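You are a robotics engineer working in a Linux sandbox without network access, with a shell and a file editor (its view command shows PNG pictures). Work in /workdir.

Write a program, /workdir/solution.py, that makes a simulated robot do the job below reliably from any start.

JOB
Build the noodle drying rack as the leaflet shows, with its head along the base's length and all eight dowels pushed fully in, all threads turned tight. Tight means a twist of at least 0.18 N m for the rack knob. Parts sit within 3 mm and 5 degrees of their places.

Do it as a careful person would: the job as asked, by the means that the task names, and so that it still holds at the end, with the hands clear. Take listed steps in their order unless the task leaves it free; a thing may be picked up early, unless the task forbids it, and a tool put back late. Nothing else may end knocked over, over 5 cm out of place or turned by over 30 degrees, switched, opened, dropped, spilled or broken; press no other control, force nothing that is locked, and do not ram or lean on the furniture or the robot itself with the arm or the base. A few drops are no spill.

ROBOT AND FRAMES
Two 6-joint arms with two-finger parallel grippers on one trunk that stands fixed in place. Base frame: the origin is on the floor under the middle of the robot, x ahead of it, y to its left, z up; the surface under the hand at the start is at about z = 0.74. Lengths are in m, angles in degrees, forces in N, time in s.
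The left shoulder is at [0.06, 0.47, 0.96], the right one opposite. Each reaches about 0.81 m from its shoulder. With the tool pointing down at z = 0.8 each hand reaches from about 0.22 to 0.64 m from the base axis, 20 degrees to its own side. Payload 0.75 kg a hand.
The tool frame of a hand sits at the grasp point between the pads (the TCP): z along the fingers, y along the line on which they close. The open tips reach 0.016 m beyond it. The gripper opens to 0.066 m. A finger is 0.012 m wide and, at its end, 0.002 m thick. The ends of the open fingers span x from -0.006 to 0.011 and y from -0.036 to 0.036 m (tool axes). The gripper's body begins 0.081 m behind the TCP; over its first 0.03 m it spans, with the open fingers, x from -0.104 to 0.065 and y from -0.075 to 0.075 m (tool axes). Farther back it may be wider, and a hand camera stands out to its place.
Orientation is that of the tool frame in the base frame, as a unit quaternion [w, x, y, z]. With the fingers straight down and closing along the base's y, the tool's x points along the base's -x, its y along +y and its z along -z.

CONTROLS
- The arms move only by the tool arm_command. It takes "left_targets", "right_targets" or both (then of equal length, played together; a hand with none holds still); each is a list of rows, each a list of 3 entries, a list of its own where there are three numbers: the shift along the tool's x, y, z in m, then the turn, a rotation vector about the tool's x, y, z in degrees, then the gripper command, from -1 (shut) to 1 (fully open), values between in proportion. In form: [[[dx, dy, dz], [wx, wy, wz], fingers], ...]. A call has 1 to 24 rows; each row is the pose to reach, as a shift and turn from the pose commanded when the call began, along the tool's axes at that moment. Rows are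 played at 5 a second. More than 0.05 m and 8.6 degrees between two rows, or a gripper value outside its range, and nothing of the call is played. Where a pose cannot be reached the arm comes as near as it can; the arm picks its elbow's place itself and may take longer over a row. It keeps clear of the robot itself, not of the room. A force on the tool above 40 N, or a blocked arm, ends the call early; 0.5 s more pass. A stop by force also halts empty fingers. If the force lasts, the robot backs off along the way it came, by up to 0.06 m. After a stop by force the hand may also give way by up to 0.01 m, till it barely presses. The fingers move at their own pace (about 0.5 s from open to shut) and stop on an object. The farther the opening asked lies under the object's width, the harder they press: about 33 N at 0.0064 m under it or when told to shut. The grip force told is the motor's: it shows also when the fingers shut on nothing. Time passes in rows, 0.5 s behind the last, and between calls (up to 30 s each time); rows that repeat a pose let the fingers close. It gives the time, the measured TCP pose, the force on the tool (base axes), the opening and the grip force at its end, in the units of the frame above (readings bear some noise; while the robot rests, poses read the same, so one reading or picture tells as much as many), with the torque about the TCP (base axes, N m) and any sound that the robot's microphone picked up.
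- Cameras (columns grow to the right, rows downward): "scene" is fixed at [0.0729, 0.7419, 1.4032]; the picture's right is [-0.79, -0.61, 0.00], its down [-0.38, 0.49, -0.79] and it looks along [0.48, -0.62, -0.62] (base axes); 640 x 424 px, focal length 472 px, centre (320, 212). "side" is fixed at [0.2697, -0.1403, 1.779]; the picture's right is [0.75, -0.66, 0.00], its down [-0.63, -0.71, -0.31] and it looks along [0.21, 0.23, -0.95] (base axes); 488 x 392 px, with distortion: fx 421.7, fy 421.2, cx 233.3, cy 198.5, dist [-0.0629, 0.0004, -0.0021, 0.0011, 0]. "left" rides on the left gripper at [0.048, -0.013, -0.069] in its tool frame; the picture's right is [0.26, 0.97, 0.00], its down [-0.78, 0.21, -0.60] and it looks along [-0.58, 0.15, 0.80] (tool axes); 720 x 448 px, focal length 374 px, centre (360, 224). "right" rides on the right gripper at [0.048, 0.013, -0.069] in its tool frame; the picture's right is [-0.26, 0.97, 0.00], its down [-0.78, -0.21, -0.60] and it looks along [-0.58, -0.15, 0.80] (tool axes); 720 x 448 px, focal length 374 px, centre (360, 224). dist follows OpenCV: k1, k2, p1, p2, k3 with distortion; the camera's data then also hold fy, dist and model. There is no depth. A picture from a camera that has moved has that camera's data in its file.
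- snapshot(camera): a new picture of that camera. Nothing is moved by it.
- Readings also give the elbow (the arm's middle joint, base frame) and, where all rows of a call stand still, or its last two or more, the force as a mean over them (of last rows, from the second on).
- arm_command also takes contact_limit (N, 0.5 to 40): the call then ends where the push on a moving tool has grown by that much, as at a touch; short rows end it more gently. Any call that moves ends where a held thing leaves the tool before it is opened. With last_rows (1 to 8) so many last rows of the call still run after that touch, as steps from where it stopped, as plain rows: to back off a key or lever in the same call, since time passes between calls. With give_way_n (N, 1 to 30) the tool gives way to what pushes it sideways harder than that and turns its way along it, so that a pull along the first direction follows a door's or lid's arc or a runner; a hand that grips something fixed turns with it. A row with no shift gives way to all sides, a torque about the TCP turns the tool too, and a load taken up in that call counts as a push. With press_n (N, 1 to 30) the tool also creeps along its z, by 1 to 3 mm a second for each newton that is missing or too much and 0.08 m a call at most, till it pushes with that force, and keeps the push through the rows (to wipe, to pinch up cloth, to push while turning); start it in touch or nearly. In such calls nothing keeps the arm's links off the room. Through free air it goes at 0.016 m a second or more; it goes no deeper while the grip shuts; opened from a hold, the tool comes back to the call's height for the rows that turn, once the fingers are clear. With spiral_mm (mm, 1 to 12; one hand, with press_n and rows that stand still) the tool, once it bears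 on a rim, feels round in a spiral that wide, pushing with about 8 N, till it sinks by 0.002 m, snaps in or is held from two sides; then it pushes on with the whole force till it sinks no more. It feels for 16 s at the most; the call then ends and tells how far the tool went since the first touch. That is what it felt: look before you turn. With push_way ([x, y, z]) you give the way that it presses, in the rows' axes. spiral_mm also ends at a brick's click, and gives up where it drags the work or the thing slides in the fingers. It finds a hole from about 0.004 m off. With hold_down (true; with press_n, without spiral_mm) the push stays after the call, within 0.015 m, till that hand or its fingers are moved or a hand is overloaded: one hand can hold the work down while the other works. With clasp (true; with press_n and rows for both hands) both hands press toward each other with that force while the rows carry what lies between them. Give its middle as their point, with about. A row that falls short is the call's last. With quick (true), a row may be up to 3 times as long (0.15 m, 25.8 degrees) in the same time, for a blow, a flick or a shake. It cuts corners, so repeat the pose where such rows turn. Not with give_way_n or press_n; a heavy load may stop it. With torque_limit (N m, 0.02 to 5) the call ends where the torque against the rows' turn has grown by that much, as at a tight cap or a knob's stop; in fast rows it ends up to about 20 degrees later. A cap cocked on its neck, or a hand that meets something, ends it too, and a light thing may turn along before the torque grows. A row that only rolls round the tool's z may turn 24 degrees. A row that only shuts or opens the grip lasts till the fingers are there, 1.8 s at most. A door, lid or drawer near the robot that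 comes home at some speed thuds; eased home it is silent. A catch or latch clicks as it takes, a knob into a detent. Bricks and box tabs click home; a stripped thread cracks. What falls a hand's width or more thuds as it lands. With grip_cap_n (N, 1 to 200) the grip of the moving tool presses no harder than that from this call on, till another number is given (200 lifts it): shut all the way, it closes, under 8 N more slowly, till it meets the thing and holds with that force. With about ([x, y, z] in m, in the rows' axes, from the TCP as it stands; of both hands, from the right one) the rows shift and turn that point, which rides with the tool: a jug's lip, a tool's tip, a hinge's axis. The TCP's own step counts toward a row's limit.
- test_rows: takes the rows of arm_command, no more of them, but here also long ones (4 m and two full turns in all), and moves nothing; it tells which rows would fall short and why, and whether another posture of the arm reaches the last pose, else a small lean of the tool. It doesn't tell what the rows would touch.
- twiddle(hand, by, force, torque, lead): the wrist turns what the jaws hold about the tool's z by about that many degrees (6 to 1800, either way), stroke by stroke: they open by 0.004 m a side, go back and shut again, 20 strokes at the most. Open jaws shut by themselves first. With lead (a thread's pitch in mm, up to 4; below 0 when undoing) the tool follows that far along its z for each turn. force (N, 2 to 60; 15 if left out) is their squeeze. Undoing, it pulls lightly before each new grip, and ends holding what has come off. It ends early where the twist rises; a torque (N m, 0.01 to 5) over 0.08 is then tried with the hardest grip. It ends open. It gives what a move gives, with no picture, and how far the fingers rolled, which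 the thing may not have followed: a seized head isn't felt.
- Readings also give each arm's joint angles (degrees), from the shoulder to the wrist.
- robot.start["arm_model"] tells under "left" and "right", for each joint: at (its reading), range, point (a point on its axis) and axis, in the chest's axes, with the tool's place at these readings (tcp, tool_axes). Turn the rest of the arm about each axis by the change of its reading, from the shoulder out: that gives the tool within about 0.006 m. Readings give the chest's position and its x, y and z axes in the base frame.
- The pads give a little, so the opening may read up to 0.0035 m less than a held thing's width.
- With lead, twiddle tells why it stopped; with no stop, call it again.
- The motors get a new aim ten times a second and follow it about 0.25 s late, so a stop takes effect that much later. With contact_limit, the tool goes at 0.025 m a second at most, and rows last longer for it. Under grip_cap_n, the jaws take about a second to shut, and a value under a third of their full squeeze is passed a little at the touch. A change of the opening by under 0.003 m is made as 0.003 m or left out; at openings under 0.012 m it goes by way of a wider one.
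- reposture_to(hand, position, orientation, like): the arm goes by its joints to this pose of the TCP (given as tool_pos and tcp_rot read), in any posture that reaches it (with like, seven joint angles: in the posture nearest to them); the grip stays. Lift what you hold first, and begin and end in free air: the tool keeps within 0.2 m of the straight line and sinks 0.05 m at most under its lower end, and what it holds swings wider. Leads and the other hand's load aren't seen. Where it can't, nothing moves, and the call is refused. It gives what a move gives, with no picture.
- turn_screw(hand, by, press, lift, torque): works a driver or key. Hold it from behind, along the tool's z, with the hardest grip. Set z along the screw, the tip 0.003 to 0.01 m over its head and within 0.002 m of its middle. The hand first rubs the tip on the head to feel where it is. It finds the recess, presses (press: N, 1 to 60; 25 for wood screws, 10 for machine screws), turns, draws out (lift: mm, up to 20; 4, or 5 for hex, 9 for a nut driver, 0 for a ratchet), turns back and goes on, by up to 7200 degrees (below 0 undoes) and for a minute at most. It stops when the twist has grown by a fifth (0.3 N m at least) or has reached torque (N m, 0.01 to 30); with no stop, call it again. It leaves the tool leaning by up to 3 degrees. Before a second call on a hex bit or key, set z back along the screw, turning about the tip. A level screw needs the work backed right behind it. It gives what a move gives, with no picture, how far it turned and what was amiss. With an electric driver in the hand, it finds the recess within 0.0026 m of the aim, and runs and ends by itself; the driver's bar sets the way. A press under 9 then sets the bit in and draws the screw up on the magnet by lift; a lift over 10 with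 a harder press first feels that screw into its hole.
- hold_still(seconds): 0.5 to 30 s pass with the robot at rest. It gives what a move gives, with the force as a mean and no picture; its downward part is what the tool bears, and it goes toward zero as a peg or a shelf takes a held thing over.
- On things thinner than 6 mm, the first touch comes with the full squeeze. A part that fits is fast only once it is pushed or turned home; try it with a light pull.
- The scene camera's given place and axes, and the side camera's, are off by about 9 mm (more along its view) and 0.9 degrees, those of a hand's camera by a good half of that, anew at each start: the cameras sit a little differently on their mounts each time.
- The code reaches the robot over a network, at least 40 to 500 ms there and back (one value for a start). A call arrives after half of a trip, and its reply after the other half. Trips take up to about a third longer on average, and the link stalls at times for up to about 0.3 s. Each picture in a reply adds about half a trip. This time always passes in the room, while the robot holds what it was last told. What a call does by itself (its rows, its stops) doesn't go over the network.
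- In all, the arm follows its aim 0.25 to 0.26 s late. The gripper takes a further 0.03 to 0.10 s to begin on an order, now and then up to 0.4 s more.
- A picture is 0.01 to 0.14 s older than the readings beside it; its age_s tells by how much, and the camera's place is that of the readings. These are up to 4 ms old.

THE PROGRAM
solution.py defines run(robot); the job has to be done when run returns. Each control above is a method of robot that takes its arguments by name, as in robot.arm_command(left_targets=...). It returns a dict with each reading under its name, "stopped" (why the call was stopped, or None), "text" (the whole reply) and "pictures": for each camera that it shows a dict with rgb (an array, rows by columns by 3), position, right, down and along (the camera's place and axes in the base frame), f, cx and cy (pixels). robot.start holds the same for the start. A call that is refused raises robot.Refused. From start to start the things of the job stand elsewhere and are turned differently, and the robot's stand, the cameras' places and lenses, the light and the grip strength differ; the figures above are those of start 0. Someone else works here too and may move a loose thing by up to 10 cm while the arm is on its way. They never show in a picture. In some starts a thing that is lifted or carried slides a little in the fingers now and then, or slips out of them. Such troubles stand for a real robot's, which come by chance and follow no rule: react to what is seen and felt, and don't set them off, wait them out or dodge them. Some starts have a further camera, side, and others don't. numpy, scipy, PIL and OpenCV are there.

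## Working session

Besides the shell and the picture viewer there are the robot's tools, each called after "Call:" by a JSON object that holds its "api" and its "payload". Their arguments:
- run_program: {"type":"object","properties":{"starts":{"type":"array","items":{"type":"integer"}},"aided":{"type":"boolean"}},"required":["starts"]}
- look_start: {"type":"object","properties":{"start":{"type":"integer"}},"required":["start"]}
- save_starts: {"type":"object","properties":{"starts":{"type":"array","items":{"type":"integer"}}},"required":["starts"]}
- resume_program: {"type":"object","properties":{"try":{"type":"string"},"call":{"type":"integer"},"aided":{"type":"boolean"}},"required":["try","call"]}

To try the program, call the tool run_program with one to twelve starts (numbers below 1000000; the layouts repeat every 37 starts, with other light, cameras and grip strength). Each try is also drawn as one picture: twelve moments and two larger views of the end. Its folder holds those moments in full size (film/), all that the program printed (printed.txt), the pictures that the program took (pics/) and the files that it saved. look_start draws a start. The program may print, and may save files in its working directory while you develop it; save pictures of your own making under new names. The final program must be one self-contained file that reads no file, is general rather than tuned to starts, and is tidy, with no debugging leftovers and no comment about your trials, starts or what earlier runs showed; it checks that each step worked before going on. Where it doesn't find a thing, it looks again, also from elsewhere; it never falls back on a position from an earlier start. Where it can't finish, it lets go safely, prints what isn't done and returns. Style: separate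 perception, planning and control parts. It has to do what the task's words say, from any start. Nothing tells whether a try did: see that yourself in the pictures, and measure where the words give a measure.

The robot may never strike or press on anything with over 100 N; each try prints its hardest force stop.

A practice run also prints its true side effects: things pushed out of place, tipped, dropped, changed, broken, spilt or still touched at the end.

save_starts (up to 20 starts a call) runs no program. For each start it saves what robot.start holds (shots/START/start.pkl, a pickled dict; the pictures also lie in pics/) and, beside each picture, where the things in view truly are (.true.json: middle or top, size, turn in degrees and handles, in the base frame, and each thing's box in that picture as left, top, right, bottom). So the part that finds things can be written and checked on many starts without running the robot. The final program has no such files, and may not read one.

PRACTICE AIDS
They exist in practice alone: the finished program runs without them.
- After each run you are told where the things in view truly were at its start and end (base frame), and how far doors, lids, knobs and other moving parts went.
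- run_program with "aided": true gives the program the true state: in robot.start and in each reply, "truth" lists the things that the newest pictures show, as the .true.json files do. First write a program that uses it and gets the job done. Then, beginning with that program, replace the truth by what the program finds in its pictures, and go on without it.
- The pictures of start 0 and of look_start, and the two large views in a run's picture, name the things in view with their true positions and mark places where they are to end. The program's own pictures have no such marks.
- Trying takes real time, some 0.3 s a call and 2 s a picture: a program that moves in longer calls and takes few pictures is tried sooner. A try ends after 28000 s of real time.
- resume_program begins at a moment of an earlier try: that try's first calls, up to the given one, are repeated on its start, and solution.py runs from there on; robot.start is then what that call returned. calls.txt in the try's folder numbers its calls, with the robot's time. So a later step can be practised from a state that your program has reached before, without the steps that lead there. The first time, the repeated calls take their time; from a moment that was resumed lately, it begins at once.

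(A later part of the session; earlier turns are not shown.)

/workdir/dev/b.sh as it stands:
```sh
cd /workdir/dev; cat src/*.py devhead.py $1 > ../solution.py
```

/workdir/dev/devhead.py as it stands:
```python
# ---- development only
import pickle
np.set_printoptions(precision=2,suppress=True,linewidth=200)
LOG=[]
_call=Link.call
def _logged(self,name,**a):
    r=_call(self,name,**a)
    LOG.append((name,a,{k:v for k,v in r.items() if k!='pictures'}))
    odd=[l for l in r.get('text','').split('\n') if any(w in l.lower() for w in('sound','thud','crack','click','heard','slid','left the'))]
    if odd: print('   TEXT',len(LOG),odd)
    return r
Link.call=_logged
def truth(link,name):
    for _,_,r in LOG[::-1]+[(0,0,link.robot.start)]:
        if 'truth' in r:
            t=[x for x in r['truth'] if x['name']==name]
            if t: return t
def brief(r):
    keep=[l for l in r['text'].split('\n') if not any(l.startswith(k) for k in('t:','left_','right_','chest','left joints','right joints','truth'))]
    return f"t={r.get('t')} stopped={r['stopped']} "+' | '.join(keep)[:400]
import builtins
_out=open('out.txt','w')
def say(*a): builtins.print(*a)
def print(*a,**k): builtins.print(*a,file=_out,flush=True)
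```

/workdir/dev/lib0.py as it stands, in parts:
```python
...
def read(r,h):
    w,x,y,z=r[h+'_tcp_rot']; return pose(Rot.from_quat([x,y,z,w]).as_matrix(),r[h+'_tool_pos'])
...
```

```bash
cd /workdir/dev; cat src/c_vision.py src/d_survey.py
```

```text
# ================================================================================ perception

TABLE, WOOD = 4, 5
OUTLINE, CREASE, SHADOWED = range(3)


def soft(x):
    """A smooth step from 0 to 1."""
    return 0.5 + 0.5 * np.tanh(x / 2)


def materials(rgb):
    """How much each colour looks like PINE, WALNUT, RED, DARK, TABLE and any WOOD."""
    L = np.log(rgb + 8)
    warm, yellow, bright = L[..., 0] - L[..., 1], L[..., 1] - L[..., 2], rgb.max(-1)
    table = soft((0.15 * yellow - 0.053 - warm) / 0.015) * soft((yellow - 0.1) / 0.02) * soft((bright - 36) / 4)
    red = soft((warm - yellow - 0.25) / 0.04)
    wood = soft((warm - 0.165) / 0.015) * soft((yellow - 0.2) / 0.02) * (1 - red)
    pine = soft((yellow - warm - 0.08) / 0.03)
    dark = soft((55 - bright) / 5) * soft((0.15 - warm) / 0.02) * (1 - table)
    return np.stack([wood * pine, wood * (1 - pine), red, dark, table, wood], -1)


class Camera:
    """A hand's camera. Its colour cast is evened out by the green of the table."""

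    def __init__(self, arm):
        self.arm, self.casts = arm, []

    def view(self):
        picture = self.arm.picture()
        sample = np.log(cv2.blur(picture['rgb'].astype(np.float32), (5, 5))[::4, ::4].reshape(-1, 3) + 8)
        green = sample[(sample[:, 0] < sample[:, 1] - 0.03) & (sample[:, 2] < sample[:, 1] - 0.11)
                       & (sample[:, 1] > 4.2)]
        if len(green) > 0.08 * len(sample):
            self.casts.append(np.median(green - green[:, 1:2], 0) - (-0.125, 0, -0.22))
        return View(self.arm, picture, np.median(self.casts or [np.zeros(3)], 0))


class View:
    """A picture, with the camera's pose as the arm's calibration gives it."""

    def __init__(self, arm, picture, cast):
        self.rgb = np.maximum((picture['rgb'] + 8.0) * np.exp(-cast) - 8, 0).astype(np.float32)
        self.f, self.centre = picture['f'], np.array([picture['cx'], picture['cy']]) - 0.5
        self.size = np.array(self.rgb.shape[1::-1])
        self.arm, self.motors, self.hand = arm, arm.motors(), hand_shape(arm.gap())
        self.looks = materials(cv2.GaussianBlur(self.rgb, (0, 0), 0.8)).astype(np.float32)
        self.relocate()

    def relocate(self):
        self.T = self.arm.kin.forward(self.motors + self.arm.offsets) @ self.arm.mount

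    def own_hand(self):
        return [(self.hand, self.T @ inv(self.arm.mount))]

    def project(self, points):
        local = (points - self.T[:3, 3]) @ self.T[:3, :3]
        return self.centre + self.f * local[..., :2] / np.maximum(local[..., 2:], 1e-3)

    def rays(self, uv):
        return np.c_[(uv - self.centre) / self.f, np.ones(len(uv))] @ self.T[:3, :3].T

    def within(self, uv, border=3):
        return ((uv > border) & (uv < self.size - 1 - border)).all(-1)

    def sample(self, uv, image=None):
        uv = uv.astype(np.float32)
        return cv2.remap(self.rgb if image is None else image, uv[..., 0], uv[..., 1], cv2.INTER_LINEAR,
                         borderMode=cv2.BORDER_REPLICATE)

    def material_map(self, material, blur):
        return cv2.GaussianBlur(np.ascontiguousarray(self.looks[..., material]), (0, 0), blur)

    def unhidden(self, scene):
        """A mask of the pixels in which neither the hand nor the scene's things show."""
        columns, rows = self.size // 8
        uv = np.column_stack(grid(np.arange(rows), np.arange(columns))[::-1]) * 8 + 3.5
        free = np.isinf(cast([*scene, *self.own_hand()], self.T[:3, 3], self.rays(uv))[0])
        return cv2.resize(free.reshape(rows, columns).astype(np.float32), tuple(self.size)) ** 3

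    def shows(self, points, scene=()):
        """Which points lie in the picture with nothing in front of them."""
        eye = self.T[:3, 3]
        return (self.within(self.project(points)) & ((points - eye) @ self.T[:3, 2] > 0.02)
                & (cast([*scene, *self.own_hand()], eye, unit(points - eye))[0] > norm(points - eye) - 0.004))


def cast(scene, origin, rays):
    """How far each ray runs till it meets one of the (shape, pose) pairs, and the material met."""
    nearest, met = np.full(len(rays), np.inf), np.full(len(rays), -1)
    for shape, T in scene:
        t, material = shape.cast((origin - T[:3, 3]) @ T[:3, :3], rays @ T[:3, :3])
        nearer = t < nearest
        nearest[nearer], met[nearer] = t[nearer], material[nearer]
    return nearest, met


def visible_edges(view, shape, T, scene, border=3):
    """The edge points that the view should show: their places, their outward normals in the
    picture, what kind of edge each makes there, their material and the material beyond."""
    E, eye = shape.edges, view.T[:3, 3]
    E = np.vstack([E, E[E[:, 13] == TUBE] * np.r_[np.ones(12), -1, 1, 1]])
    points, (along, n1, n2) = apply(T, E[:, :3]), (E[:, i:i + 3] @ T[:3, :3].T for i in (3, 6, 9))
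    rounding, kind, material = E[:, 12], E[:, 13], E[:, 14].astype(int)
    back = unit(eye - points)
    facing1, facing2 = dot(n1, back), dot(n2, back)
    outward = unit(np.cross(along, back))
    outward *= np.select([kind == TUBE, kind == MOUTH], [np.sign(rounding), np.sign(dot(outward, n2))],
                         np.sign(dot(outward, n1 + n2) + 1e-9))[:, None]
    crease = (kind == CORNER) & (facing1 > 0.12) & (facing2 > 0.12)
    points = points + np.abs(rounding)[:, None] * np.where(crease[:, None], unit(n1 + n2), outward)
    shown = crease | (kind == TUBE) | np.where(kind == MOUTH, facing1 > 0.25, facing1 * facing2 < 0)
    uv, depth = view.project(points), (points - eye) @ view.T[:3, 2]
    shown &= view.within(uv, border) & (depth > 0.02) & (np.abs(dot(along, back)) < 0.985)
    points, uv, depth = points[shown], uv[shown], depth[shown]
    normals = unit(view.project(points + 1e-4 * along[shown]) - uv)[:, ::-1] * (-1, 1)
    normals *= np.sign(dot(normals, view.project(points + 1e-4 * outward[shown]) - uv))[:, None]
    scene = scene + view.own_hand()
    inner = cast(scene, eye, view.rays(uv - 2 * normals))
    outer = cast(scene, eye, view.rays(uv + 2.5 * normals))
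    material, kind = material[shown], kind[shown]
    free = (inner[0] > depth - 0.012) & (outer[0] > depth - 0.012) & (inner[1] == material)
    same = outer[1] == material
    mode = np.select([same & (kind == MOUTH), same | crease[shown]], [SHADOWED, CREASE], OUTLINE)
    return points[free], normals[free], mode[free], material[free], outer[1][free]


def find_edges(view, uv, normals, mode, material, beyond, reach):
    """How far along its normal the best matching edge lies from each point, and how sure that is."""
    rows, tangents = np.arange(len(uv)), normals[:, None, ::-1] * (-1, 1)

    def profiles(steps):
        return sum(view.sample(uv[:, None] + steps[..., None] * normals[:, None] + side * tangents)
                   for side in (-1.5, 0, 1.5)) / 3

    def inner(values):
        return (values[:, 1:-7] + values[:, 2:-6]) / 2

    def outer(values):
        return (values[:, 6:-2] + values[:, 7:-1]) / 2

    step = max(1.0, reach / 12)
    steps = np.arange(-np.ceil(reach / step) - 4, np.ceil(reach / step) + 5) * step
    colours = profiles(steps[None])
    looks, L = materials(colours), np.log(colours + 8)
    own = looks[rows, :, np.where((material == RED) | np.isin(beyond, (PINE, WALNUT)) & (mode == OUTLINE),
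                                  material, WOOD)]
    change = L[:, 5:-3] - L[:, 3:-5]
    strength = np.sqrt(change.mean(-1) ** 2 + 6 * (change[..., 0] - change[..., 1]) ** 2
                       + 2 * (change[..., 1] - change[..., 2]) ** 2)
    darker = inner(L.mean(-1)) - outer(L.mean(-1))
    unhidden = 1 - outer(looks[..., DARK]) * (beyond != DARK)[:, None]
    paler = ((material == PINE) & (beyond == WALNUT)) * 1 - ((material == WALNUT) & (beyond == PINE))
    two_woods = inner(looks[..., WOOD]) * outer(looks[..., WOOD]) * paler[:, None] * darker / 0.6
    glare = 0.45 * inner(1 - looks[..., RED:].sum(-1)) * (reach <= 4)
    score = strength / (strength + 0.12) * np.choose(mode[:, None], [
        np.clip(np.max([inner(own) - outer(own), two_woods, glare], 0), 0, 1) * unhidden,
        inner(own) * outer(own) * np.clip(np.abs(darker) / 0.15, 0, 1) * (reach <= 4),
        inner(own) * np.clip(darker / 0.25, 0, 1) * (change.mean(-1) < 0)])
    best = (score * np.exp(-0.5 * (steps[4:-4] / reach) ** 2)).argmax(1)
    fine = steps[4:-4][best, None] + np.arange(-8, 9) * step / 2
    colours = profiles(fine)
    slope = dot(colours[:, 2:] - colours[:, :-2], unit(colours[:, 12:15].mean(1) - colours[:, 2:5].mean(1))[:, None])
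    peak = slope[:, 4:-4].argmax(1) + 4
    weights = np.clip(slope - slope[rows, peak, None] / 2, 1e-6, None) * (np.abs(np.arange(15) - peak[:, None]) <= 3)
    return dot(weights, fine[:, 1:-1]) / weights.sum(1), score[rows, best]


def doubt(metres, degrees, axes=np.eye(3), pivot=np.zeros(3)):
    """A covariance for nudges of a pose, from standard deviations along and about some axes.
    The turns are about a pivot, given from the pose's origin."""
    R = np.kron(np.eye(2), axes)
    R[:3, 3:] = np.radians(np.cross(pivot, axes.T)).T
    return R @ np.diag(np.r_[np.broadcast_to(metres, 3), np.broadcast_to(degrees, 3)] ** 2) @ R.T


class Body:
    """A thing's pose while it is being fitted: what was expected and what the pictures say."""

    def __init__(self, shape, expected, covariance, first_guess=None):
        self.shape, self.expected, self.information = shape, expected, inv(covariance)
        self.T, self.covariance = expected if first_guess is None else first_guess, covariance
        self.matched = self.shown = 0
        self.crosswise = []

    def confirmed(self, least=12, share=0.55):
        return self.matched >= max(least, share * self.shown)

    def unmoved(self):
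        """It lies where it was expected, also by the edges across its length."""
        return (self.confirmed(0) and sum(self.crosswise) >= 0.35 * len(self.crosswise) - 1
                and norm(difference(self.T, self.expected)[:3]) < 0.007)


def fit(views, bodies, scenery=(), reaches=(12, 12, 6, 4, 3, 3)):
    """Moves the bodies till their edges lie on those in the pictures. The first view is the
    reference; the others may give a little, as two arms never quite agree."""
    givers = [Body(None, view.T, doubt(0.002, 0.3) * (1 if i else 1e-6)) for i, view in enumerate(views)]
    unknowns = givers + list(bodies)
    for reach in reaches:
        scene = [(body.shape, body.T) for body in bodies] + list(scenery)
        matches = []
        for (i, view), (j, body) in product(enumerate(views), enumerate(bodies, len(views))):
            points, normals, mode, *kinds = visible_edges(view, body.shape, body.T, scene)
            if len(points):
                uv = view.project(points)
                offset, sureness = find_edges(view, uv, normals, mode, *kinds, reach)
                weight = np.clip((sureness - 0.15) / 0.4, 0, 1) * np.where(mode == CREASE, 0.3, 1)
                matches.append((i, j, apply(inv(body.T), points), uv + normals * offset[:, None], normals,
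                                weight, mode != CREASE))
        for scale in np.maximum(reach / np.arange(3, 7), 0.7):
            H, g = np.zeros((len(unknowns), 6, len(unknowns), 6)), np.zeros((len(unknowns), 6))
            for i, unknown in enumerate(unknowns):
                H[i, :, i] = unknown.information
                g[i] = unknown.information @ difference(unknown.expected, unknown.T)
                unknown.matched, unknown.shown, unknown.crosswise = 0, 0, []
            for i, j, local, found, normals, weight, telling in matches:
                view, body = views[i], unknowns[j]
                points = apply(body.T, local)
                seen = apply(inv(view.T), points)
                miss = dot(found - view.project(points), normals)
                push = (np.c_[normals, -dot(normals, seen[:, :2]) / seen[:, 2]] * view.f / seen[:, 2:]) @ view.T[:3, :3].T
                J = {k: sign * np.c_[push, np.radians(np.cross(points - T[:3, 3], push))]
                     for k, sign, T in ((i, -1, view.T), (j, 1, body.T))}
                tolerance = np.maximum(1.5, body.shape.tolerance * view.f / seen[:, 2])
                spread = np.maximum(scale, tolerance / 2)
                robust = weight / (1 + (miss / spread) ** 2) ** 2 / (2 * spread) ** 2
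                for a in J:
                    g[a] += J[a].T @ (robust * miss)
                    for b in J:
                        H[a, :, b] += (J[a].T * robust) @ J[b]
                matched = telling & (weight > 0.2) & (np.abs(miss) < tolerance)
                body.matched, body.shown = body.matched + matched.sum(), body.shown + telling.sum()
                body.crosswise += list(matched[telling & (np.abs(unit(push) @ body.T[:3, 0]) > 0.1)])
            covariance = inv(H.reshape(g.size, g.size))
            for i, (unknown, x) in enumerate(zip(unknowns, (covariance @ g.ravel()).reshape(-1, 6))):
                unknown.T, unknown.covariance = nudged(unknown.T, x), covariance[6 * i:6 * i + 6, 6 * i:6 * i + 6]
            for view, giver in zip(views, givers):
                view.T = giver.T
    for view, giver in zip(views, givers):
        view.T = giver.expected
    return bodies


def agreement(bodies):
    return sum(2 * body.matched - body.shown for body in bodies)


def search(views, shape, expected, covariance, scenery=()):
    """A rough pose, within the given doubt, at which the shape's outline suits the pictures."""
    random = np.random.default_rng(0)
    mean, spread, information = np.zeros(6), covariance, inv(covariance)
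    for blur in (10, 7, 5, 3.5, 2.5, 2):
        T = nudged(expected, mean)
        tries = random.multivariate_normal(mean, spread, 1200, method='eigh')
        poses = nudged(expected, tries)
        score = -0.15 * dot(tries @ information, tries)
        for view in views:
            points, normals, mode, material, beyond = visible_edges(view, shape, T, [(shape, T), *scenery], -60)
            for look, chosen in ((material[:1], (material == RED) | np.isin(beyond, (PINE, WALNUT))),
                                 ([WOOD], (material != RED) & ~np.isin(beyond, (PINE, WALNUT)))):
                k = np.flatnonzero(chosen & (mode == OUTLINE))[::1 + len(points) // 100]
                if len(k):
                    uv = view.project(apply(poses, apply(inv(T), points[k])))
                    image = view.material_map(look[0], blur / 2)
                    beside = view.sample(uv + blur * normals[k], image + 0.7 * view.material_map(DARK, blur / 2))
                    step = view.sample(uv - blur * normals[k], image) - beside
                    score += (np.maximum(step, 0) * view.within(uv)).sum(1)
        elite = tries[np.argsort(-score)[:25]]
        mean, spread = elite[:8].mean(0), 1.5 * np.cov(elite.T) + 0.002 * covariance
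    return nudged(expected, mean)


CELL = 0.004
MAP_X, MAP_Y = np.arange(0.2, 0.95, CELL), np.arange(-0.68, 0.68, CELL)
PROBE_HEIGHTS = {BASE: (0.005, 0.032), POST: (0.005, 0.025), HEAD: (0.003, 0.028), KNOB: (0.004, 0.02),
                 DOWEL: (0.004, 0.008), REST: (0.002, 0.006), LEAFLET: (0.002, 0.006)}
MISTAKABLE = {POST: pose(spin(2, (0, 180)), [(0, 0, 0), (-0.017, 0, 0)]), REST: turns(2, (0, 90)),
              BASE: turns(2, (0, 90))}


def ground_plan(views, shape, scenery):
    """For each cell of the table: 1 where the shape's material stands, -1 where the table is bare."""
    total, weights = 0, 0.3
    cells = np.column_stack(grid(MAP_X, MAP_Y, [TABLE_Z])).reshape(len(MAP_X), -1, 3)
    for view in views:
        paper = 1 - view.looks[..., [TABLE, DARK, WOOD, RED]].sum(-1)
        material = {KNOB: view.looks[..., RED], LEAFLET: paper}.get(shape, view.looks[..., WOOD])
        maps = cv2.copyMakeBorder(np.dstack([material, view.looks[..., TABLE], view.unhidden(scenery)]),
                                  1, 1, 1, 1, cv2.BORDER_CONSTANT)
        filled, bare, seen = np.moveaxis([view.sample(view.project(cells + height * EZ) + 1, maps)
                                          for height in PROBE_HEIGHTS[shape]], -1, 0)
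        away = cells - view.T[:3, 3]
        weight = seen.min(0) * (away[..., 2] / dot(away, away)) ** 2
        total, weights = total + weight * (filled.min(0) - bare.max(0)), weights + weight
    return (total / weights).astype(np.float32)


def footprint_template(shape, yaw):
    """Weights that add up what lies under a shape's footprint and take off what lies around it."""
    half = max(norm(corner[:2]) for box in shape.boxes for corner in box) + 0.02
    steps = np.arange(-int(half / CELL), int(half / CELL) + 1) * CELL
    points = (np.column_stack(grid(steps, steps, [0])) @ spin(2, yaw))[:, :2]
    outside = np.min([np.maximum(low[:2] - points, points - high[:2]).max(1) for low, high in shape.boxes], 0)
    inner, outer = np.clip(-outside / CELL + 0.3, 0, 1), (outside > 0.003) & (outside < 0.016)
    return (inner / inner.sum() - outer / outer.sum()).reshape(len(steps), -1).astype(np.float32) / 2


def likely_poses(views, shape, scenery=(), count=3, least=0.45):
    """The best places for a shape on the table, each with its score."""
    plan = ground_plan(views, shape, scenery)
    yaws = {KNOB: [0], LEAFLET: np.arange(-40, 41, 4), POST: np.arange(0, 360, 4)}.get(shape, np.arange(0, 180, 4))
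    scores = np.array([cv2.filter2D(plan, -1, footprint_template(shape, yaw), borderType=cv2.BORDER_CONSTANT)
                       for yaw in yaws])
    best, turn, found = scores.max(0), scores.argmax(0), []
    while len(found) < count and best.max() > least:
        i, j = np.unravel_index(best.argmax(), best.shape)
        found.append((best[i, j], level(MAP_X[i], MAP_Y[j], TABLE_Z + MIDDLE_HEIGHT[shape], yaws[turn[i, j]])))
        best[np.hypot(*np.meshgrid(MAP_Y - MAP_Y[j], MAP_X - MAP_X[i])) < (0.025 if shape is DOWEL else 0.07)] = -1
    return found


def lying_doubt(metres, degrees):
    return doubt((metres, metres, 0.0015), (0.4, 0.4, degrees))


def fit_lying(views, shape, T, scenery):
    """Fits a shape that lies on the table near a pose; a rest is fitted with its dowels."""
    body = Body(shape, T, lying_doubt(0.008, 0.01 if shape is KNOB else 5))
    bodies = [body] + [Body(DOWEL, T @ place, doubt((0.008, 0.008, 0.0015), (0.01, 0.4, 5), T[:3, :3]))
                       for place in DOWELS_ON_REST if shape is REST]
    return fit(views, bodies, scenery, reaches=(12, 8, 6, 4, 3, 3))


def best_views(views, T, scenery, count=4):
    """The views that show the most of what lies around a pose, from near by."""
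    points = T[:3, 3] + SIGNS * (0.05, 0.05, 0) + 0.02 * EZ
    worth = np.array([view.shows(points, scenery).mean() / norm(view.T[:3, 3] - T[:3, 3]) ** 2 for view in views])
    return [views[i] for i in np.argsort(-worth)[:count] if worth[i] > 0]


def identify(views, shape, scenery, count):
    """Up to `count` things of a shape that lie on the table; each is a list of fitted bodies."""
    found = []
    for _, T in likely_poses(views, shape, scenery, count + 2):
        nearest = best_views(views, T, scenery)
        fits = [fit_lying(nearest, shape, T @ turn, scenery) for turn in MISTAKABLE.get(shape, [np.eye(4)])]
        bodies = max(fits, key=agreement)
        if bodies[0].confirmed() and len(found) < count:
            found.append(bodies)
    return found


class Sighting:
    """A thing's pose as one picture shows it, for calibration."""

    def __init__(self, view, thing, scenery, metres, degrees):
        eye = view.T[:3, 3] - thing.T[:3, 3]
        body = Body(thing.shape, thing.T, doubt(0.015, 3, pivot=eye))
        if metres > 0.002:
            body.T = search([view], thing.shape, thing.T, doubt(metres, degrees, pivot=eye), scenery)
        fit([view], [body], scenery, reaches=(12, 6, 4, 3, 3) if metres > 0.002 else (4, 3, 3))
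        self.view, self.thing, self.good = view, thing, body.confirmed(40, 0.7)
        self.seen = inv(view.T) @ body.T
        self.whiten = inv(np.linalg.cholesky(body.covariance + doubt(0.0003, 0.07, pivot=eye)))


def calibrate(arms, sightings):
    """Finds the joints' offsets, the cameras' mounts and the poses of the sighted things that
    make all sightings agree. Returns how far each sighting is off, in standard deviations."""
    things = list(dict.fromkeys(sighting.thing for sighting in sightings))
    starts = np.array([thing.T for thing in things])
    by_arm = np.array([arms.index(sighting.view.arm) for sighting in sightings])
    of_thing = [things.index(sighting.thing) for sighting in sightings]
    motors, seen, whiten = (np.array(values) for values in zip(*[
        (sighting.view.motors, sighting.seen, sighting.whiten) for sighting in sightings]))
    scales = np.r_[np.tile([2.5] * 6 + [0.004] * 3 + [0.35] * 3, len(arms)), np.tile([0.05, 0.05, 10], len(things))]

    def unpack(x):
        of_arms, of_things = np.split(x * scales, [12 * len(arms)])
        nudges = np.insert(of_things.reshape(-1, 3), [2, 2, 2], 0, 1)
        return [(y[:6], nudged(CAMERA_MOUNT[arm.side], y[6:]))
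                for arm, y in zip(arms, of_arms.reshape(-1, 12))], nudged(starts, nudges)

    def misses(x):
        models, poses = unpack(x)
        cameras = np.array([arm.kin.forward(motors + offsets) @ mount for arm, (offsets, mount) in zip(arms, models)])
        off = difference(cameras[by_arm, range(len(seen))] @ seen, poses[of_thing])
        return (whiten @ off[..., None])[..., 0]

    x, weights = np.zeros(len(scales)), np.full(len(seen), 0.3)
    for tolerance in (20, 10, 5, 4, 4):
        x = least_squares(lambda x: np.r_[(misses(x) * weights[:, None]).ravel(), x], x, method='lm', max_nfev=600).x
        weights = 1 / (1 + (norm(misses(x)) / tolerance) ** 2)
    models, poses = unpack(x)
    for arm, (offsets, mount) in zip(arms, models):
        arm.offsets, arm.mount = offsets, mount
    for thing, T in zip(things, poses):
        thing.T = T
    return norm(misses(x))


def calibrate_on(world, views, things, metres, degrees):
    """Calibrates the arms on the things that the views show. Tells whether they all agree."""
    sightings = [Sighting(view, thing, world.scenery([thing]), metres, degrees) for view, thing in product(views, things)
                 if view.shows(thing.T[None, :3, 3])[0] and norm(view.T[:3, 3] - thing.T[:3, 3]) < 0.6]
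    sightings = [sighting for sighting in sightings if sighting.good]
    if not sightings:
        return False
    agreeing = [sighting.view.arm for sighting, off in zip(sightings, calibrate(world.arms, sightings)) if off < 6]
    for view in views:
        view.relocate()
    return len(agreeing) > 0.7 * len(sightings) and min(map(agreeing.count, world.arms)) >= 4


def levelled(T, height):
    return level(*T[:2, 3], TABLE_Z + height, yaw_of(T))


def find_missing(world, views):
    """Looks in the views for the things that the world lacks."""
    for shape in world.COUNTS:
        if world.missing(shape) and shape is LEAFLET:
            for _, T in likely_poses(views, LEAFLET, world.scenery(), 1, 0.25):
                world.place(LEAFLET, T)
        elif world.missing(shape):
            for body, *dowels in identify(views, shape, world.scenery(), world.missing(shape)):
                world.place(shape, levelled(body.T, MIDDLE_HEIGHT[shape]))
                for dowel in dowels:
                    if dowel.confirmed() and world.missing(DOWEL):
                        world.place(DOWEL, levelled(dowel.T, MIDDLE_HEIGHT[REST] + DOWELS_ON_REST[0, 2, 3]))


def company(world, thing):
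    """A thing, and what lies or stands so near it that they are best looked at together."""
    if thing in world.fitted:
        return [thing] + [part for part in world.fitted if part is not thing]
    for rest in world.all(REST):
        on_it = [dowel for dowel in world.loose(DOWEL) if norm(dowel.T[:3, 3] - rest.T[:3, 3]) < 0.075]
        if thing in on_it:
            return [thing, rest] + [dowel for dowel in on_it if dowel is not thing]
    return [thing]


def expected_body(thing):
    """A thing with the doubt that it is subject to, in a hand or at rest."""
    if thing.holder:
        return Body(thing.shape, thing.T, doubt((0.004, 0.001, 0.004), (1, 4, 1), thing.holder.tool()[:3, :3]))
    return Body(thing.shape, straightened(thing.T), doubt((0.005, 0.005, 0.003), (0.7, 0.7, 3)))


def measure(world, views, things, hands=()):
    """Fits things in close views, once from where they are expected and once after a rough search
    for the first two. Gives the bodies that suit the pictures better."""
    scenery = world.scenery(things) + list(hands)
    direct, searched = ([expected_body(thing) for thing in things] for _ in range(2))
    for body in searched[:2]:
        others = [(other.shape, other.T) for other in searched if other is not body]
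        body.T = search(views, body.shape, body.T, 2 * body.covariance, scenery + others)
    return max((fit(views, bodies, scenery, (20, 12, 8, 6, 4, 3, 3)) for bodies in (direct, searched)), key=agreement)



def stand_out(world, views, seat, dowel):
    """How far a dowel that sticks in its hole is short of home; None if the views do not tell."""
    home = seat.place()
    mouth = seat.leading_end(seat.depth) - home[:3, 3]
    body = Body(DOWEL, home, doubt((0.01, 0.0001, 0.0001), (0.01, 1.5, 1.5), home[:3, :3], mouth))
    scenery = world.scenery([dowel])
    body.T = search(views, DOWEL, home, body.covariance, scenery)
    fit(views, [body], scenery, (20, 12, 8, 6, 4, 3, 3))
    if body.confirmed() and seat.way @ body.covariance[:3, :3] @ seat.way < 0.002 ** 2:
        return seat.offset(body.T)[0]
    return None
```

```bash
cd /workdir/dev; echo 'dict()' > cfg.txt; sh b.sh e3.py; python -c "import ast;ast.parse(open('../solution.py').read())"; python -m pyflakes ../solution.py 2>/dev/null | head; cp -r src old/src_033
```

```text
(no output)
```

Call:
{"api": "run_program", "payload": {"starts": [7,9,15,16,17,18,19,20,21,22,23,24], "aided": true}}

```text
start 7: the program ran to its end; ended at 1202 s after 610 calls; force stops 0; side effects: none; picture: runs/033_start7/film.png
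truly, at the start (base frame, m): rack base middle [0.455, 0.048, 0.757], turned -5.0 degrees; rack post middle [0.397, 0.346, 0.755], turned 73.0 degrees; rack head middle [0.344, -0.224, 0.755], turned 171.0 degrees; dowel middle [0.508, 0.251, 0.764], turned -62.0 degrees; dowel middle [0.541, 0.269, 0.764], turned -62.0 degrees; dowel middle [0.575, 0.287, 0.764], turned -62.0 degrees; dowel middle [0.609, 0.305, 0.764], turned -62.0 degrees; dowel middle [0.51, -0.252, 0.764], turned -105.0 degrees; dowel middle [0.548, -0.262, 0.764], turned -105.0 degrees; dowel middle [0.585, -0.271, 0.764], turned -105.0 degrees; dowel middle [0.622, -0.281, 0.764], turned -105.0 degrees; rack knob middle [0.629, 0.087, 0.753], turned -134.0 degrees; dowel rest middle [0.566, -0.266, 0.751], turned -105.0 degrees; dowel rest middle [0.557, 0.278, 0.751], turned -62.0 degrees
truly, at the end (base frame, m): rack base middle [0.393, -0.089, 0.757], turned -70.0 degrees; rack post middle [0.393, -0.089, 0.865], turned -160.0 degrees; rack head middle [0.393, -0.088, 0.955], turned 110.0 degrees; dowel middle [0.446, 0.019, 0.953], turned -69.0 degrees; dowel middle [0.397, 0.001, 0.953], turned -69.0 degrees; dowel middle [0.281, -0.04, 0.953], turned -69.0 degrees; dowel middle [0.331, -0.022, 0.953], turned -71.0 degrees; dowel middle [0.337, -0.197, 0.953], turned -71.0 degrees; dowel middle [0.387, -0.179, 0.953], turned -70.0 degrees; dowel middle [0.454, -0.155, 0.953], turned -71.0 degrees; dowel middle [0.502, -0.138, 0.953], turned -72.0 degrees; rack knob middle [0.393, -0.089, 0.983], turned 118.0 degrees
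calls 610 real 1195 the base within reach: a move was stopped: stopped in row 3 (right hand): the held thing l | the base within reach: the post is not where it was | The rack is built. |

start 9: the program ran to its end; ended at 1203 s after 574 calls; force stops 0; side effects: none; picture: runs/033_start9/film.png
truly, at the start (base frame, m): rack base middle [0.474, 0.025, 0.757], turned -102.0 degrees; rack post middle [0.369, 0.362, 0.755], turned 86.0 degrees; rack head middle [0.386, -0.288, 0.755], turned 0.0 degrees; dowel middle [0.453, 0.338, 0.764], turned -104.0 degrees; dowel middle [0.49, 0.329, 0.764], turned -104.0 degrees; dowel middle [0.527, 0.32, 0.764], turned -104.0 degrees; dowel middle [0.564, 0.311, 0.764], turned -104.0 degrees; dowel middle [0.484, -0.219, 0.764], turned -100.0 degrees; dowel middle [0.524, -0.226, 0.764], turned -100.0 degrees; dowel middle [0.561, -0.233, 0.764], turned -100.0 degrees; dowel middle [0.598, -0.24, 0.764], turned -100.0 degrees; rack knob middle [0.624, 0.168, 0.753], turned 130.0 degrees; dowel rest middle [0.508, 0.325, 0.751], turned -104.0 degrees; dowel rest middle [0.541, -0.23, 0.751], turned -100.0 degrees
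truly, at the end (base frame, m): rack base middle [0.368, -0.038, 0.757], turned -90.0 degrees; rack post middle [0.368, -0.038, 0.865], turned 0.0 degrees; rack head middle [0.368, -0.038, 0.955], turned -91.0 degrees; dowel middle [0.457, 0.043, 0.953], turned -91.0 degrees; dowel middle [0.333, 0.046, 0.953], turned -91.0 degrees; dowel middle [0.282, 0.047, 0.953], turned -92.0 degrees; dowel middle [0.405, 0.044, 0.953], turned -91.0 degrees; dowel middle [0.329, -0.121, 0.953], turned -92.0 degrees; dowel middle [0.277, -0.119, 0.953], turned -92.0 degrees; dowel middle [0.402, -0.122, 0.953], turned -91.0 degrees; dowel middle [0.453, -0.123, 0.953], turned -92.0 degrees; rack knob middle [0.368, -0.038, 0.983], turned 112.0 degrees
calls 574 real 1215 The rack is built. |

start 15: the program ran to its end; ended at 1331 s after 653 calls; force stops 0; side effects: none; picture: runs/033_start15/film.png
truly, at the start (base frame, m): rack base middle [0.575, 0.033, 0.757], turned 40.0 degrees; rack post middle [0.392, 0.314, 0.755], turned 78.0 degrees; rack head middle [0.415, -0.247, 0.755], turned -11.0 degrees; dowel middle [0.559, 0.332, 0.764], turned -73.0 degrees; dowel middle [0.596, 0.344, 0.764], turned -73.0 degrees; dowel middle [0.632, 0.355, 0.764], turned -73.0 degrees; dowel middle [0.668, 0.367, 0.764], turned -73.0 degrees; dowel middle [0.561, -0.244, 0.764], turned -120.0 degrees; dowel middle [0.595, -0.263, 0.764], turned -120.0 degrees; dowel middle [0.628, -0.282, 0.764], turned -120.0 degrees; dowel middle [0.661, -0.301, 0.764], turned -120.0 degrees; rack knob middle [0.4, 0.137, 0.753], turned 20.0 degrees; dowel rest middle [0.613, 0.349, 0.751], turned -73.0 degrees
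truly, at the end (base frame, m): rack base middle [0.38, -0.08, 0.756], turned 77.0 degrees; rack post middle [0.378, -0.08, 0.864], turned -13.0 degrees; rack head middle [0.376, -0.08, 0.954], turned -103.0 degrees; dowel middle [0.361, 0.009, 0.951], turned -104.0 degrees; dowel middle [0.31, 0.021, 0.951], turned -103.0 degrees; dowel middle [0.431, -0.008, 0.953], turned -104.0 degrees; dowel middle [0.48, -0.02, 0.954], turned -102.0 degrees; dowel middle [0.271, -0.141, 0.95], turned -103.0 degrees; dowel middle [0.321, -0.153, 0.951], turned -104.0 degrees; dowel middle [0.392, -0.17, 0.952], turned -103.0 degrees; dowel middle [0.443, -0.182, 0.953], turned -103.0 degrees; rack knob middle [0.376, -0.08, 0.982], turned -129.0 degrees
calls 653 real 1285 dowel 4 into the left side: the dowel missed its hole | dowel 4 into the left side: the dowel missed its hole | The rack is built. |

start 16: the program ran to its end; ended at 1162 s after 591 calls; force stops 0; side effects: none; picture: runs/033_start16/film.png
truly, at the start (base frame, m): rack base middle [0.468, -0.063, 0.757], turned -38.0 degrees; rack post middle [0.322, 0.243, 0.755], turned 86.0 degrees; rack head middle [0.387, -0.331, 0.755], turned -159.0 degrees; dowel middle [0.56, 0.235, 0.764], turned -68.0 degrees; dowel middle [0.595, 0.25, 0.764], turned -68.0 degrees; dowel middle [0.63, 0.264, 0.764], turned -68.0 degrees; dowel middle [0.665, 0.278, 0.764], turned -68.0 degrees; dowel middle [0.522, -0.354, 0.764], turned -88.0 degrees; dowel middle [0.562, -0.353, 0.764], turned -88.0 degrees; dowel middle [0.6, -0.352, 0.764], turned -88.0 degrees; dowel middle [0.638, -0.351, 0.764], turned -88.0 degrees; rack knob middle [0.395, 0.114, 0.753], turned -120.0 degrees;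 dowel rest middle [0.612, 0.256, 0.751], turned -68.0 degrees; dowel rest middle [0.58, -0.353, 0.751], turned -88.0 degrees
truly, at the end (base frame, m): rack base middle [0.387, -0.091, 0.757], turned -69.0 degrees; rack post middle [0.387, -0.091, 0.865], turned -69.0 degrees; rack head middle [0.387, -0.092, 0.955], turned 110.0 degrees; dowel middle [0.324, -0.026, 0.953], turned -70.0 degrees; dowel middle [0.276, -0.043, 0.953], turned -71.0 degrees; dowel middle [0.393, -0.001, 0.953], turned -71.0 degrees; dowel middle [0.443, 0.018, 0.953], turned -72.0 degrees; dowel middle [0.333, -0.2, 0.953], turned -69.0 degrees; dowel middle [0.383, -0.181, 0.953], turned -68.0 degrees; dowel middle [0.449, -0.157, 0.953], turned -69.0 degrees; dowel middle [0.497, -0.139, 0.953], turned -70.0 degrees; rack knob middle [0.387, -0.091, 0.983], turned -120.0 degrees
calls 591 real 1187 dowel 3 into the right side: the dowel missed its hole | The rack is built. |

start 17: the program ran to its end; ended at 360 s after 167 calls; force stops 0; side effects: none; picture: runs/033_start17/film.png
truly, at the start (base frame, m): rack base middle [0.49, -0.05, 0.757], turned 6.0 degrees; rack post middle [0.357, 0.215, 0.755], turned 96.0 degrees; rack head middle [0.348, -0.332, 0.755], turned -9.0 degrees; dowel middle [0.446, 0.155, 0.764], turned -60.0 degrees; dowel middle [0.479, 0.174, 0.764], turned -60.0 degrees; dowel middle [0.512, 0.194, 0.764], turned -60.0 degrees; dowel middle [0.545, 0.213, 0.764], turned -60.0 degrees; dowel middle [0.46, -0.375, 0.764], turned -58.0 degrees; dowel middle [0.494, -0.354, 0.764], turned -58.0 degrees; dowel middle [0.526, -0.334, 0.764], turned -58.0 degrees; dowel middle [0.558, -0.314, 0.764], turned -58.0 degrees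; rack knob middle [0.328, -0.162, 0.753], turned 27.0 degrees; dowel rest middle [0.495, 0.183, 0.751], turned -60.0 degrees
truly, at the end (base frame, m): rack base middle [0.366, -0.076, 0.757], turned 82.0 degrees; rack post middle [0.366, -0.076, 0.865], turned -7.0 degrees; rack head middle [0.401, -0.296, 0.755], turned -40.0 degrees; dowel middle [0.446, 0.155, 0.764], turned -60.0 degrees; dowel middle [0.479, 0.174, 0.764], turned -60.0 degrees; dowel middle [0.512, 0.194, 0.764], turned -60.0 degrees; dowel middle [0.545, 0.213, 0.764], turned -60.0 degrees; dowel middle [0.467, -0.386, 0.764], turned -58.0 degrees; dowel middle [0.494, -0.354, 0.764], turned -58.0 degrees; dowel middle [0.526, -0.334, 0.764], turned -58.0 degrees; dowel middle [0.558, -0.314, 0.764], turned -58.0 degrees; rack knob middle [0.608, -0.472, 0.753], turned 26.0 degrees; dowel rest middle [0.509, -0.344, 0.751], turned -58.0 degrees
calls 167 real 345 the head onto the post: a move was stopped: stopped in row 5 (right hand): the held thing  | the head onto the post: there is no free spot for the head | the head onto the post: there is no free spot for the head | the head onto the post: there is no free spot for the head | the head onto the post: there is no free spot for the head | the head onto the post: there is no free spot for the head | the head onto the post: there is no free spot for the head | Not done: the head onto the post and all that follows it. |

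start 18: the program ran to its end; ended at 1340 s after 697 calls; force stops 0; side effects: none; picture: runs/033_start18/film.png
truly, at the start (base frame, m): rack base middle [0.516, -0.042, 0.757], turned -25.0 degrees; rack post middle [0.316, 0.199, 0.755], turned 93.0 degrees; rack head middle [0.33, -0.293, 0.755], turned -179.0 degrees; dowel middle [0.49, 0.227, 0.764], turned -102.0 degrees; dowel middle [0.528, 0.219, 0.764], turned -102.0 degrees; dowel middle [0.565, 0.211, 0.764], turned -102.0 degrees; dowel middle [0.602, 0.204, 0.764], turned -102.0 degrees; dowel middle [0.449, -0.327, 0.764], turned -97.0 degrees; dowel middle [0.488, -0.331, 0.764], turned -97.0 degrees; dowel middle [0.526, -0.336, 0.764], turned -97.0 degrees; dowel middle [0.564, -0.34, 0.764], turned -97.0 degrees; rack knob middle [0.341, 0.023, 0.753], turned -77.0 degrees; dowel rest middle [0.506, -0.334, 0.751], turned -97.0 degrees; dowel rest middle [0.545, 0.215, 0.751], turned -102.0 degrees
truly, at the end (base frame, m): rack base middle [0.396, -0.144, 0.757], turned -65.0 degrees; rack post middle [0.396, -0.144, 0.865], turned -65.0 degrees; rack head middle [0.397, -0.144, 0.955], turned -66.0 degrees; dowel middle [0.33, -0.083, 0.953], turned -67.0 degrees; dowel middle [0.284, -0.104, 0.953], turned -67.0 degrees; dowel middle [0.395, -0.053, 0.953], turned -66.0 degrees; dowel middle [0.445, -0.031, 0.953], turned -68.0 degrees; dowel middle [0.351, -0.256, 0.953], turned -65.0 degrees; dowel middle [0.511, -0.184, 0.953], turned -66.0 degrees; dowel middle [0.464, -0.205, 0.953], turned -65.0 degrees; dowel middle [0.398, -0.234, 0.953], turned -65.0 degrees; rack knob middle [0.396, -0.144, 0.983], turned 93.0 degrees
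calls 697 real 1328 dowel 4 into the left side: the dowel missed its hole | dowel 2 into the right side: the dowel missed its hole | dowel 2 into the right side: the dowel missed its hole | dowel 2 into the right side: the dowel missed its hole | The rack is built. |

start 19: the program ran to its end; ended at 1538 s after 694 calls; force stops 0; side effects: none; picture: runs/033_start19/film.png
truly, at the start (base frame, m): rack base middle [0.496, 0.057, 0.757], turned 62.0 degrees; rack post middle [0.302, 0.274, 0.755], turned 88.0 degrees; rack head middle [0.341, -0.247, 0.755], turned -13.0 degrees; dowel middle [0.554, 0.287, 0.764], turned -73.0 degrees; dowel middle [0.591, 0.299, 0.764], turned -73.0 degrees; dowel middle [0.627, 0.31, 0.764], turned -73.0 degrees; dowel middle [0.663, 0.321, 0.764], turned -73.0 degrees; dowel middle [0.446, -0.331, 0.764], turned -67.0 degrees; dowel middle [0.483, -0.316, 0.764], turned -67.0 degrees; dowel middle [0.518, -0.301, 0.764], turned -67.0 degrees; dowel middle [0.553, -0.286, 0.764], turned -67.0 degrees; rack knob middle [0.538, -0.117, 0.753], turned 63.0 degrees
truly, at the end (base frame, m): rack base middle [0.372, -0.075, 0.757], turned 89.0 degrees; rack post middle [0.372, -0.075, 0.865], turned -1.0 degrees; rack head middle [0.372, -0.075, 0.955], turned 89.0 degrees; dowel middle [0.338, 0.009, 0.953], turned -91.0 degrees; dowel middle [0.285, 0.01, 0.953], turned -90.0 degrees; dowel middle [0.409, 0.007, 0.953], turned -91.0 degrees; dowel middle [0.46, 0.007, 0.953], turned -89.0 degrees; dowel middle [0.334, -0.157, 0.953], turned 89.0 degrees; dowel middle [0.282, -0.157, 0.953], turned 88.0 degrees; dowel middle [0.408, -0.181, 0.771], turned 89.0 degrees; dowel middle [0.406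, -0.159, 0.953], turned -92.0 degrees; rack knob middle [0.372, -0.075, 0.983], turned -35.0 degrees
calls 694 real 1415 dowel 4 into the right side: there is no free spot for the dowel | dowel 4 into the right side: there is no free spot for the dowel | dowel 4 into the right side: there is no free spot for the dowel | dowel 4 into the right side: there is no free spot for the dowel | dowel 4 into the right side: there is no free spot for the dowel | dowel 4 into the right side: there is no free spot for the dowel | dowel 4 into the right side: there is no free spot for the dowel | Not done: dowel 4 into the right side and all that follows it. |

start 20: the program ran to its end; ended at 1265 s after 585 calls; force stops 0; side effects: none; picture: runs/033_start20/film.png
truly, at the start (base frame, m): rack base middle [0.539, -0.058, 0.757], turned 89.0 degrees; rack post middle [0.332, 0.211, 0.755], turned 96.0 degrees; rack head middle [0.36, -0.08, 0.755], turned 179.0 degrees; dowel middle [0.482, 0.207, 0.764], turned -82.0 degrees; dowel middle [0.52, 0.212, 0.764], turned -82.0 degrees; dowel middle [0.557, 0.217, 0.764], turned -82.0 degrees; dowel middle [0.595, 0.222, 0.764], turned -82.0 degrees; dowel middle [0.523, -0.366, 0.764], turned -63.0 degrees; dowel middle [0.558, -0.348, 0.764], turned -63.0 degrees; dowel middle [0.592, -0.331, 0.764], turned -63.0 degrees; dowel middle [0.626, -0.314, 0.764], turned -63.0 degrees; rack knob middle [0.434, -0.26, 0.753], turned -18.0 degrees; dowel rest middle [0.538, 0.215, 0.751], turned -82.0 degrees; dowel rest middle [0.574, -0.34, 0.751], turned -63.0 degrees
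truly, at the end (base frame, m): rack base middle [0.408, -0.111, 0.757], turned 103.0 degrees; rack post middle [0.408, -0.111, 0.865], turned -77.0 degrees; rack head middle [0.408, -0.111, 0.955], turned 103.0 degrees; dowel middle [0.476, -0.01, 0.953], turned -78.0 degrees; dowel middle [0.425, -0.022, 0.953], turned -78.0 degrees; dowel middle [0.303, -0.05, 0.953], turned -77.0 degrees; dowel middle [0.354, -0.038, 0.953], turned -77.0 degrees; dowel middle [0.34, -0.212, 0.953], turned 103.0 degrees; dowel middle [0.512, -0.173, 0.953], turned -77.0 degrees; dowel middle [0.392, -0.2, 0.953], turned 103.0 degrees; dowel middle [0.461, -0.184, 0.953], turned 103.0 degrees; rack knob middle [0.408, -0.111, 0.983], turned -169.0 degrees
calls 585 real 1290 the base within reach: the head seems to have been moved | The rack is built. |

start 21: the program ran to its end; ended at 1270 s after 631 calls; force stops 0; side effects: none; picture: runs/033_start21/film.png
truly, at the start (base frame, m): rack base middle [0.495, 0.031, 0.757], turned 178.0 degrees; rack post middle [0.351, 0.243, 0.755], turned 91.0 degrees; rack head middle [0.361, -0.3, 0.755], turned 19.0 degrees; dowel middle [0.496, 0.266, 0.764], turned -83.0 degrees; dowel middle [0.534, 0.27, 0.764], turned -83.0 degrees; dowel middle [0.572, 0.275, 0.764], turned -83.0 degrees; dowel middle [0.609, 0.28, 0.764], turned -83.0 degrees; dowel middle [0.568, -0.297, 0.764], turned -89.0 degrees; dowel middle [0.608, -0.296, 0.764], turned -89.0 degrees; dowel middle [0.646, -0.295, 0.764], turned -89.0 degrees; dowel middle [0.684, -0.294, 0.764], turned -89.0 degrees; rack knob middle [0.35, -0.043, 0.753], turned -94.0 degrees; dowel rest middle [0.552, 0.272, 0.751], turned -83.0 degrees
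truly, at the end (base frame, m): rack base middle [0.404, -0.141, 0.757], turned 123.0 degrees; rack post middle [0.404, -0.141, 0.865], turned -57.0 degrees; rack head middle [0.404, -0.141, 0.955], turned -57.0 degrees; dowel middle [0.434, -0.023, 0.953], turned -58.0 degrees; dowel middle [0.329, -0.09, 0.953], turned -57.0 degrees; dowel middle [0.389, -0.052, 0.953], turned -57.0 degrees; dowel middle [0.285, -0.118, 0.953], turned -57.0 degrees; dowel middle [0.481, -0.19, 0.953], turned -56.0 degrees; dowel middle [0.419, -0.23, 0.953], turned -57.0 degrees; dowel middle [0.377, -0.257, 0.953], turned -56.0 degrees; dowel middle [0.523, -0.163, 0.953], turned -57.0 degrees; rack knob middle [0.404, -0.141, 0.983], turned -90.0 degrees
calls 631 real 1224 the head onto the post: a move was stopped: stopped in row 6 (right hand): the held thing  | dowel 4 into the left side: the dowel missed its hole | The rack is built. |

start 22: the program ran to its end; ended at 1169 s after 550 calls; force stops 0; side effects: none; picture: runs/033_start22/film.png
truly, at the start (base frame, m): rack base middle [0.428, -0.075, 0.757], turned 129.0 degrees; rack post middle [0.296, 0.235, 0.755], turned 96.0 degrees; rack head middle [0.322, -0.349, 0.755], turned 8.0 degrees; dowel middle [0.543, 0.267, 0.764], turned -114.0 degrees; dowel middle [0.577, 0.252, 0.764], turned -114.0 degrees; dowel middle [0.612, 0.236, 0.764], turned -114.0 degrees; dowel middle [0.647, 0.221, 0.764], turned -114.0 degrees; dowel middle [0.425, -0.359, 0.764], turned -107.0 degrees; dowel middle [0.463, -0.371, 0.764], turned -107.0 degrees; dowel middle [0.5, -0.382, 0.764], turned -107.0 degrees; dowel middle [0.536, -0.393, 0.764], turned -107.0 degrees; rack knob middle [0.37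, 0.262, 0.753], turned 168.0 degrees; dowel rest middle [0.594, 0.244, 0.751], turned -114.0 degrees
truly, at the end (base frame, m): rack base middle [0.397, -0.11, 0.757], turned 110.0 degrees; rack post middle [0.397, -0.11, 0.865], turned -69.0 degrees; rack head middle [0.397, -0.11, 0.955], turned 111.0 degrees; dowel middle [0.286, -0.062, 0.953], turned 111.0 degrees; dowel middle [0.333, -0.045, 0.953], turned -68.0 degrees; dowel middle [0.401, -0.019, 0.953], turned -69.0 degrees; dowel middle [0.452, 0.0, 0.953], turned 109.0 degrees; dowel middle [0.344, -0.219, 0.953], turned -70.0 degrees; dowel middle [0.51, -0.156, 0.953], turned -69.0 degrees; dowel middle [0.393, -0.2, 0.953], turned -69.0 degrees; dowel middle [0.461, -0.174, 0.953], turned -69.0 degrees; rack knob middle [0.397, -0.11, 0.983], turned 128.0 degrees; dowel rest middle [0.483, -0.377, 0.751], turned -107.0 degrees
calls 550 real 1170 The rack is built. |

start 23: the program ran to its end; ended at 1592 s after 774 calls; force stops 0; side effects: none; picture: runs/033_start23/film.png
truly, at the start (base frame, m): rack base middle [0.535, 0.04, 0.757], turned -14.0 degrees; rack post middle [0.329, 0.269, 0.755], turned 78.0 degrees; rack head middle [0.296, -0.265, 0.755], turned 7.0 degrees; dowel middle [0.469, 0.292, 0.764], turned -99.0 degrees; dowel middle [0.506, 0.286, 0.764], turned -99.0 degrees; dowel middle [0.544, 0.28, 0.764], turned -99.0 degrees; dowel middle [0.581, 0.274, 0.764], turned -99.0 degrees; dowel middle [0.475, -0.199, 0.764], turned -90.0 degrees; dowel middle [0.514, -0.199, 0.764], turned -90.0 degrees; dowel middle [0.552, -0.198, 0.764], turned -90.0 degrees; dowel middle [0.59, -0.198, 0.764], turned -90.0 degrees; rack knob middle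 [0.371, 0.095, 0.753], turned 120.0 degrees; dowel rest middle [0.524, 0.283, 0.751], turned -99.0 degrees; dowel rest middle [0.533, -0.199, 0.751], turned -90.0 degrees
truly, at the end (base frame, m): rack base middle [0.366, 0.042, 0.757], turned -78.0 degrees; rack post middle [0.366, 0.042, 0.865], turned -77.0 degrees; rack head middle [0.366, 0.042, 0.955], turned -77.0 degrees; dowel middle [0.432, 0.144, 0.953], turned -77.0 degrees; dowel middle [0.38, 0.131, 0.953], turned -75.0 degrees; dowel middle [0.309, 0.115, 0.953], turned -75.0 degrees; dowel middle [0.261, 0.103, 0.953], turned -77.0 degrees; dowel middle [0.3, -0.059, 0.953], turned -76.0 degrees; dowel middle [0.351, -0.047, 0.953], turned -76.0 degrees; dowel middle [0.421, -0.03, 0.953], turned -76.0 degrees; dowel middle [0.47, -0.018, 0.953], turned -77.0 degrees; rack knob middle [0.366, 0.042, 0.988], turned 55.0 degrees
calls 774 real 1499 the base within reach: a move was stopped: stopped in row 7 (left hand): the held thing le | the base within reach: the post is not where it was | the head onto the post: the head is not where it was | the knob tight: the knob does not get tight | The rack is built. |

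start 24: the program ran to its end; ended at 298 s after 116 calls; force stops 0; side effects: none; picture: runs/033_start24/film.png
truly, at the start (base frame, m): rack base middle [0.4, -0.033, 0.757], turned -6.0 degrees; rack post middle [0.312, 0.313, 0.755], turned 78.0 degrees; rack head middle [0.602, -0.03, 0.755], turned -169.0 degrees; dowel middle [0.469, 0.293, 0.764], turned -95.0 degrees; dowel middle [0.507, 0.29, 0.764], turned -95.0 degrees; dowel middle [0.545, 0.287, 0.764], turned -95.0 degrees; dowel middle [0.583, 0.284, 0.764], turned -95.0 degrees; dowel middle [0.307, -0.272, 0.764], turned -90.0 degrees; dowel middle [0.346, -0.272, 0.764], turned -90.0 degrees; dowel middle [0.384, -0.272, 0.764], turned -90.0 degrees; dowel middle [0.422, -0.272, 0.764], turned -90.0 degrees; rack knob middle [0.318, 0.145, 0.753], turned 125.0 degrees; dowel rest middle [0.365, -0.272, 0.751], turned -90.0 degrees; dowel rest middle [0.525, 0.289, 0.751], turned -95.0 degrees
truly, at the end (base frame, m): rack base middle [0.374, -0.058, 0.757], turned -71.0 degrees; rack post middle [0.374, -0.058, 0.865], turned -162.0 degrees; rack head middle [0.602, -0.03, 0.755], turned -169.0 degrees; dowel middle [0.469, 0.293, 0.764], turned -95.0 degrees; dowel middle [0.507, 0.29, 0.764], turned -95.0 degrees; dowel middle [0.545, 0.287, 0.764], turned -95.0 degrees; dowel middle [0.583, 0.284, 0.764], turned -95.0 degrees; dowel middle [0.307, -0.272, 0.764], turned -90.0 degrees; dowel middle [0.346, -0.272, 0.764], turned -90.0 degrees; dowel middle [0.384, -0.272, 0.764], turned -90.0 degrees; dowel middle [0.422, -0.272, 0.764], turned -90.0 degrees; rack knob middle [0.318, 0.145, 0.753], turned 125.0 degrees; dowel rest middle [0.365, -0.272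, 0.751], turned -90.0 degrees
calls 116 real 295 the head onto the post: there is no free spot for the head | the head onto the post: there is no free spot for the head | the head onto the post: there is no free spot for the head | the head onto the post: there is no free spot for the head | the head onto the post: there is no free spot for the head | the head onto the post: there is no free spot for the head | the head onto the post: there is no free spot for the head | Not done: the head onto the post and all that follows it. |
```

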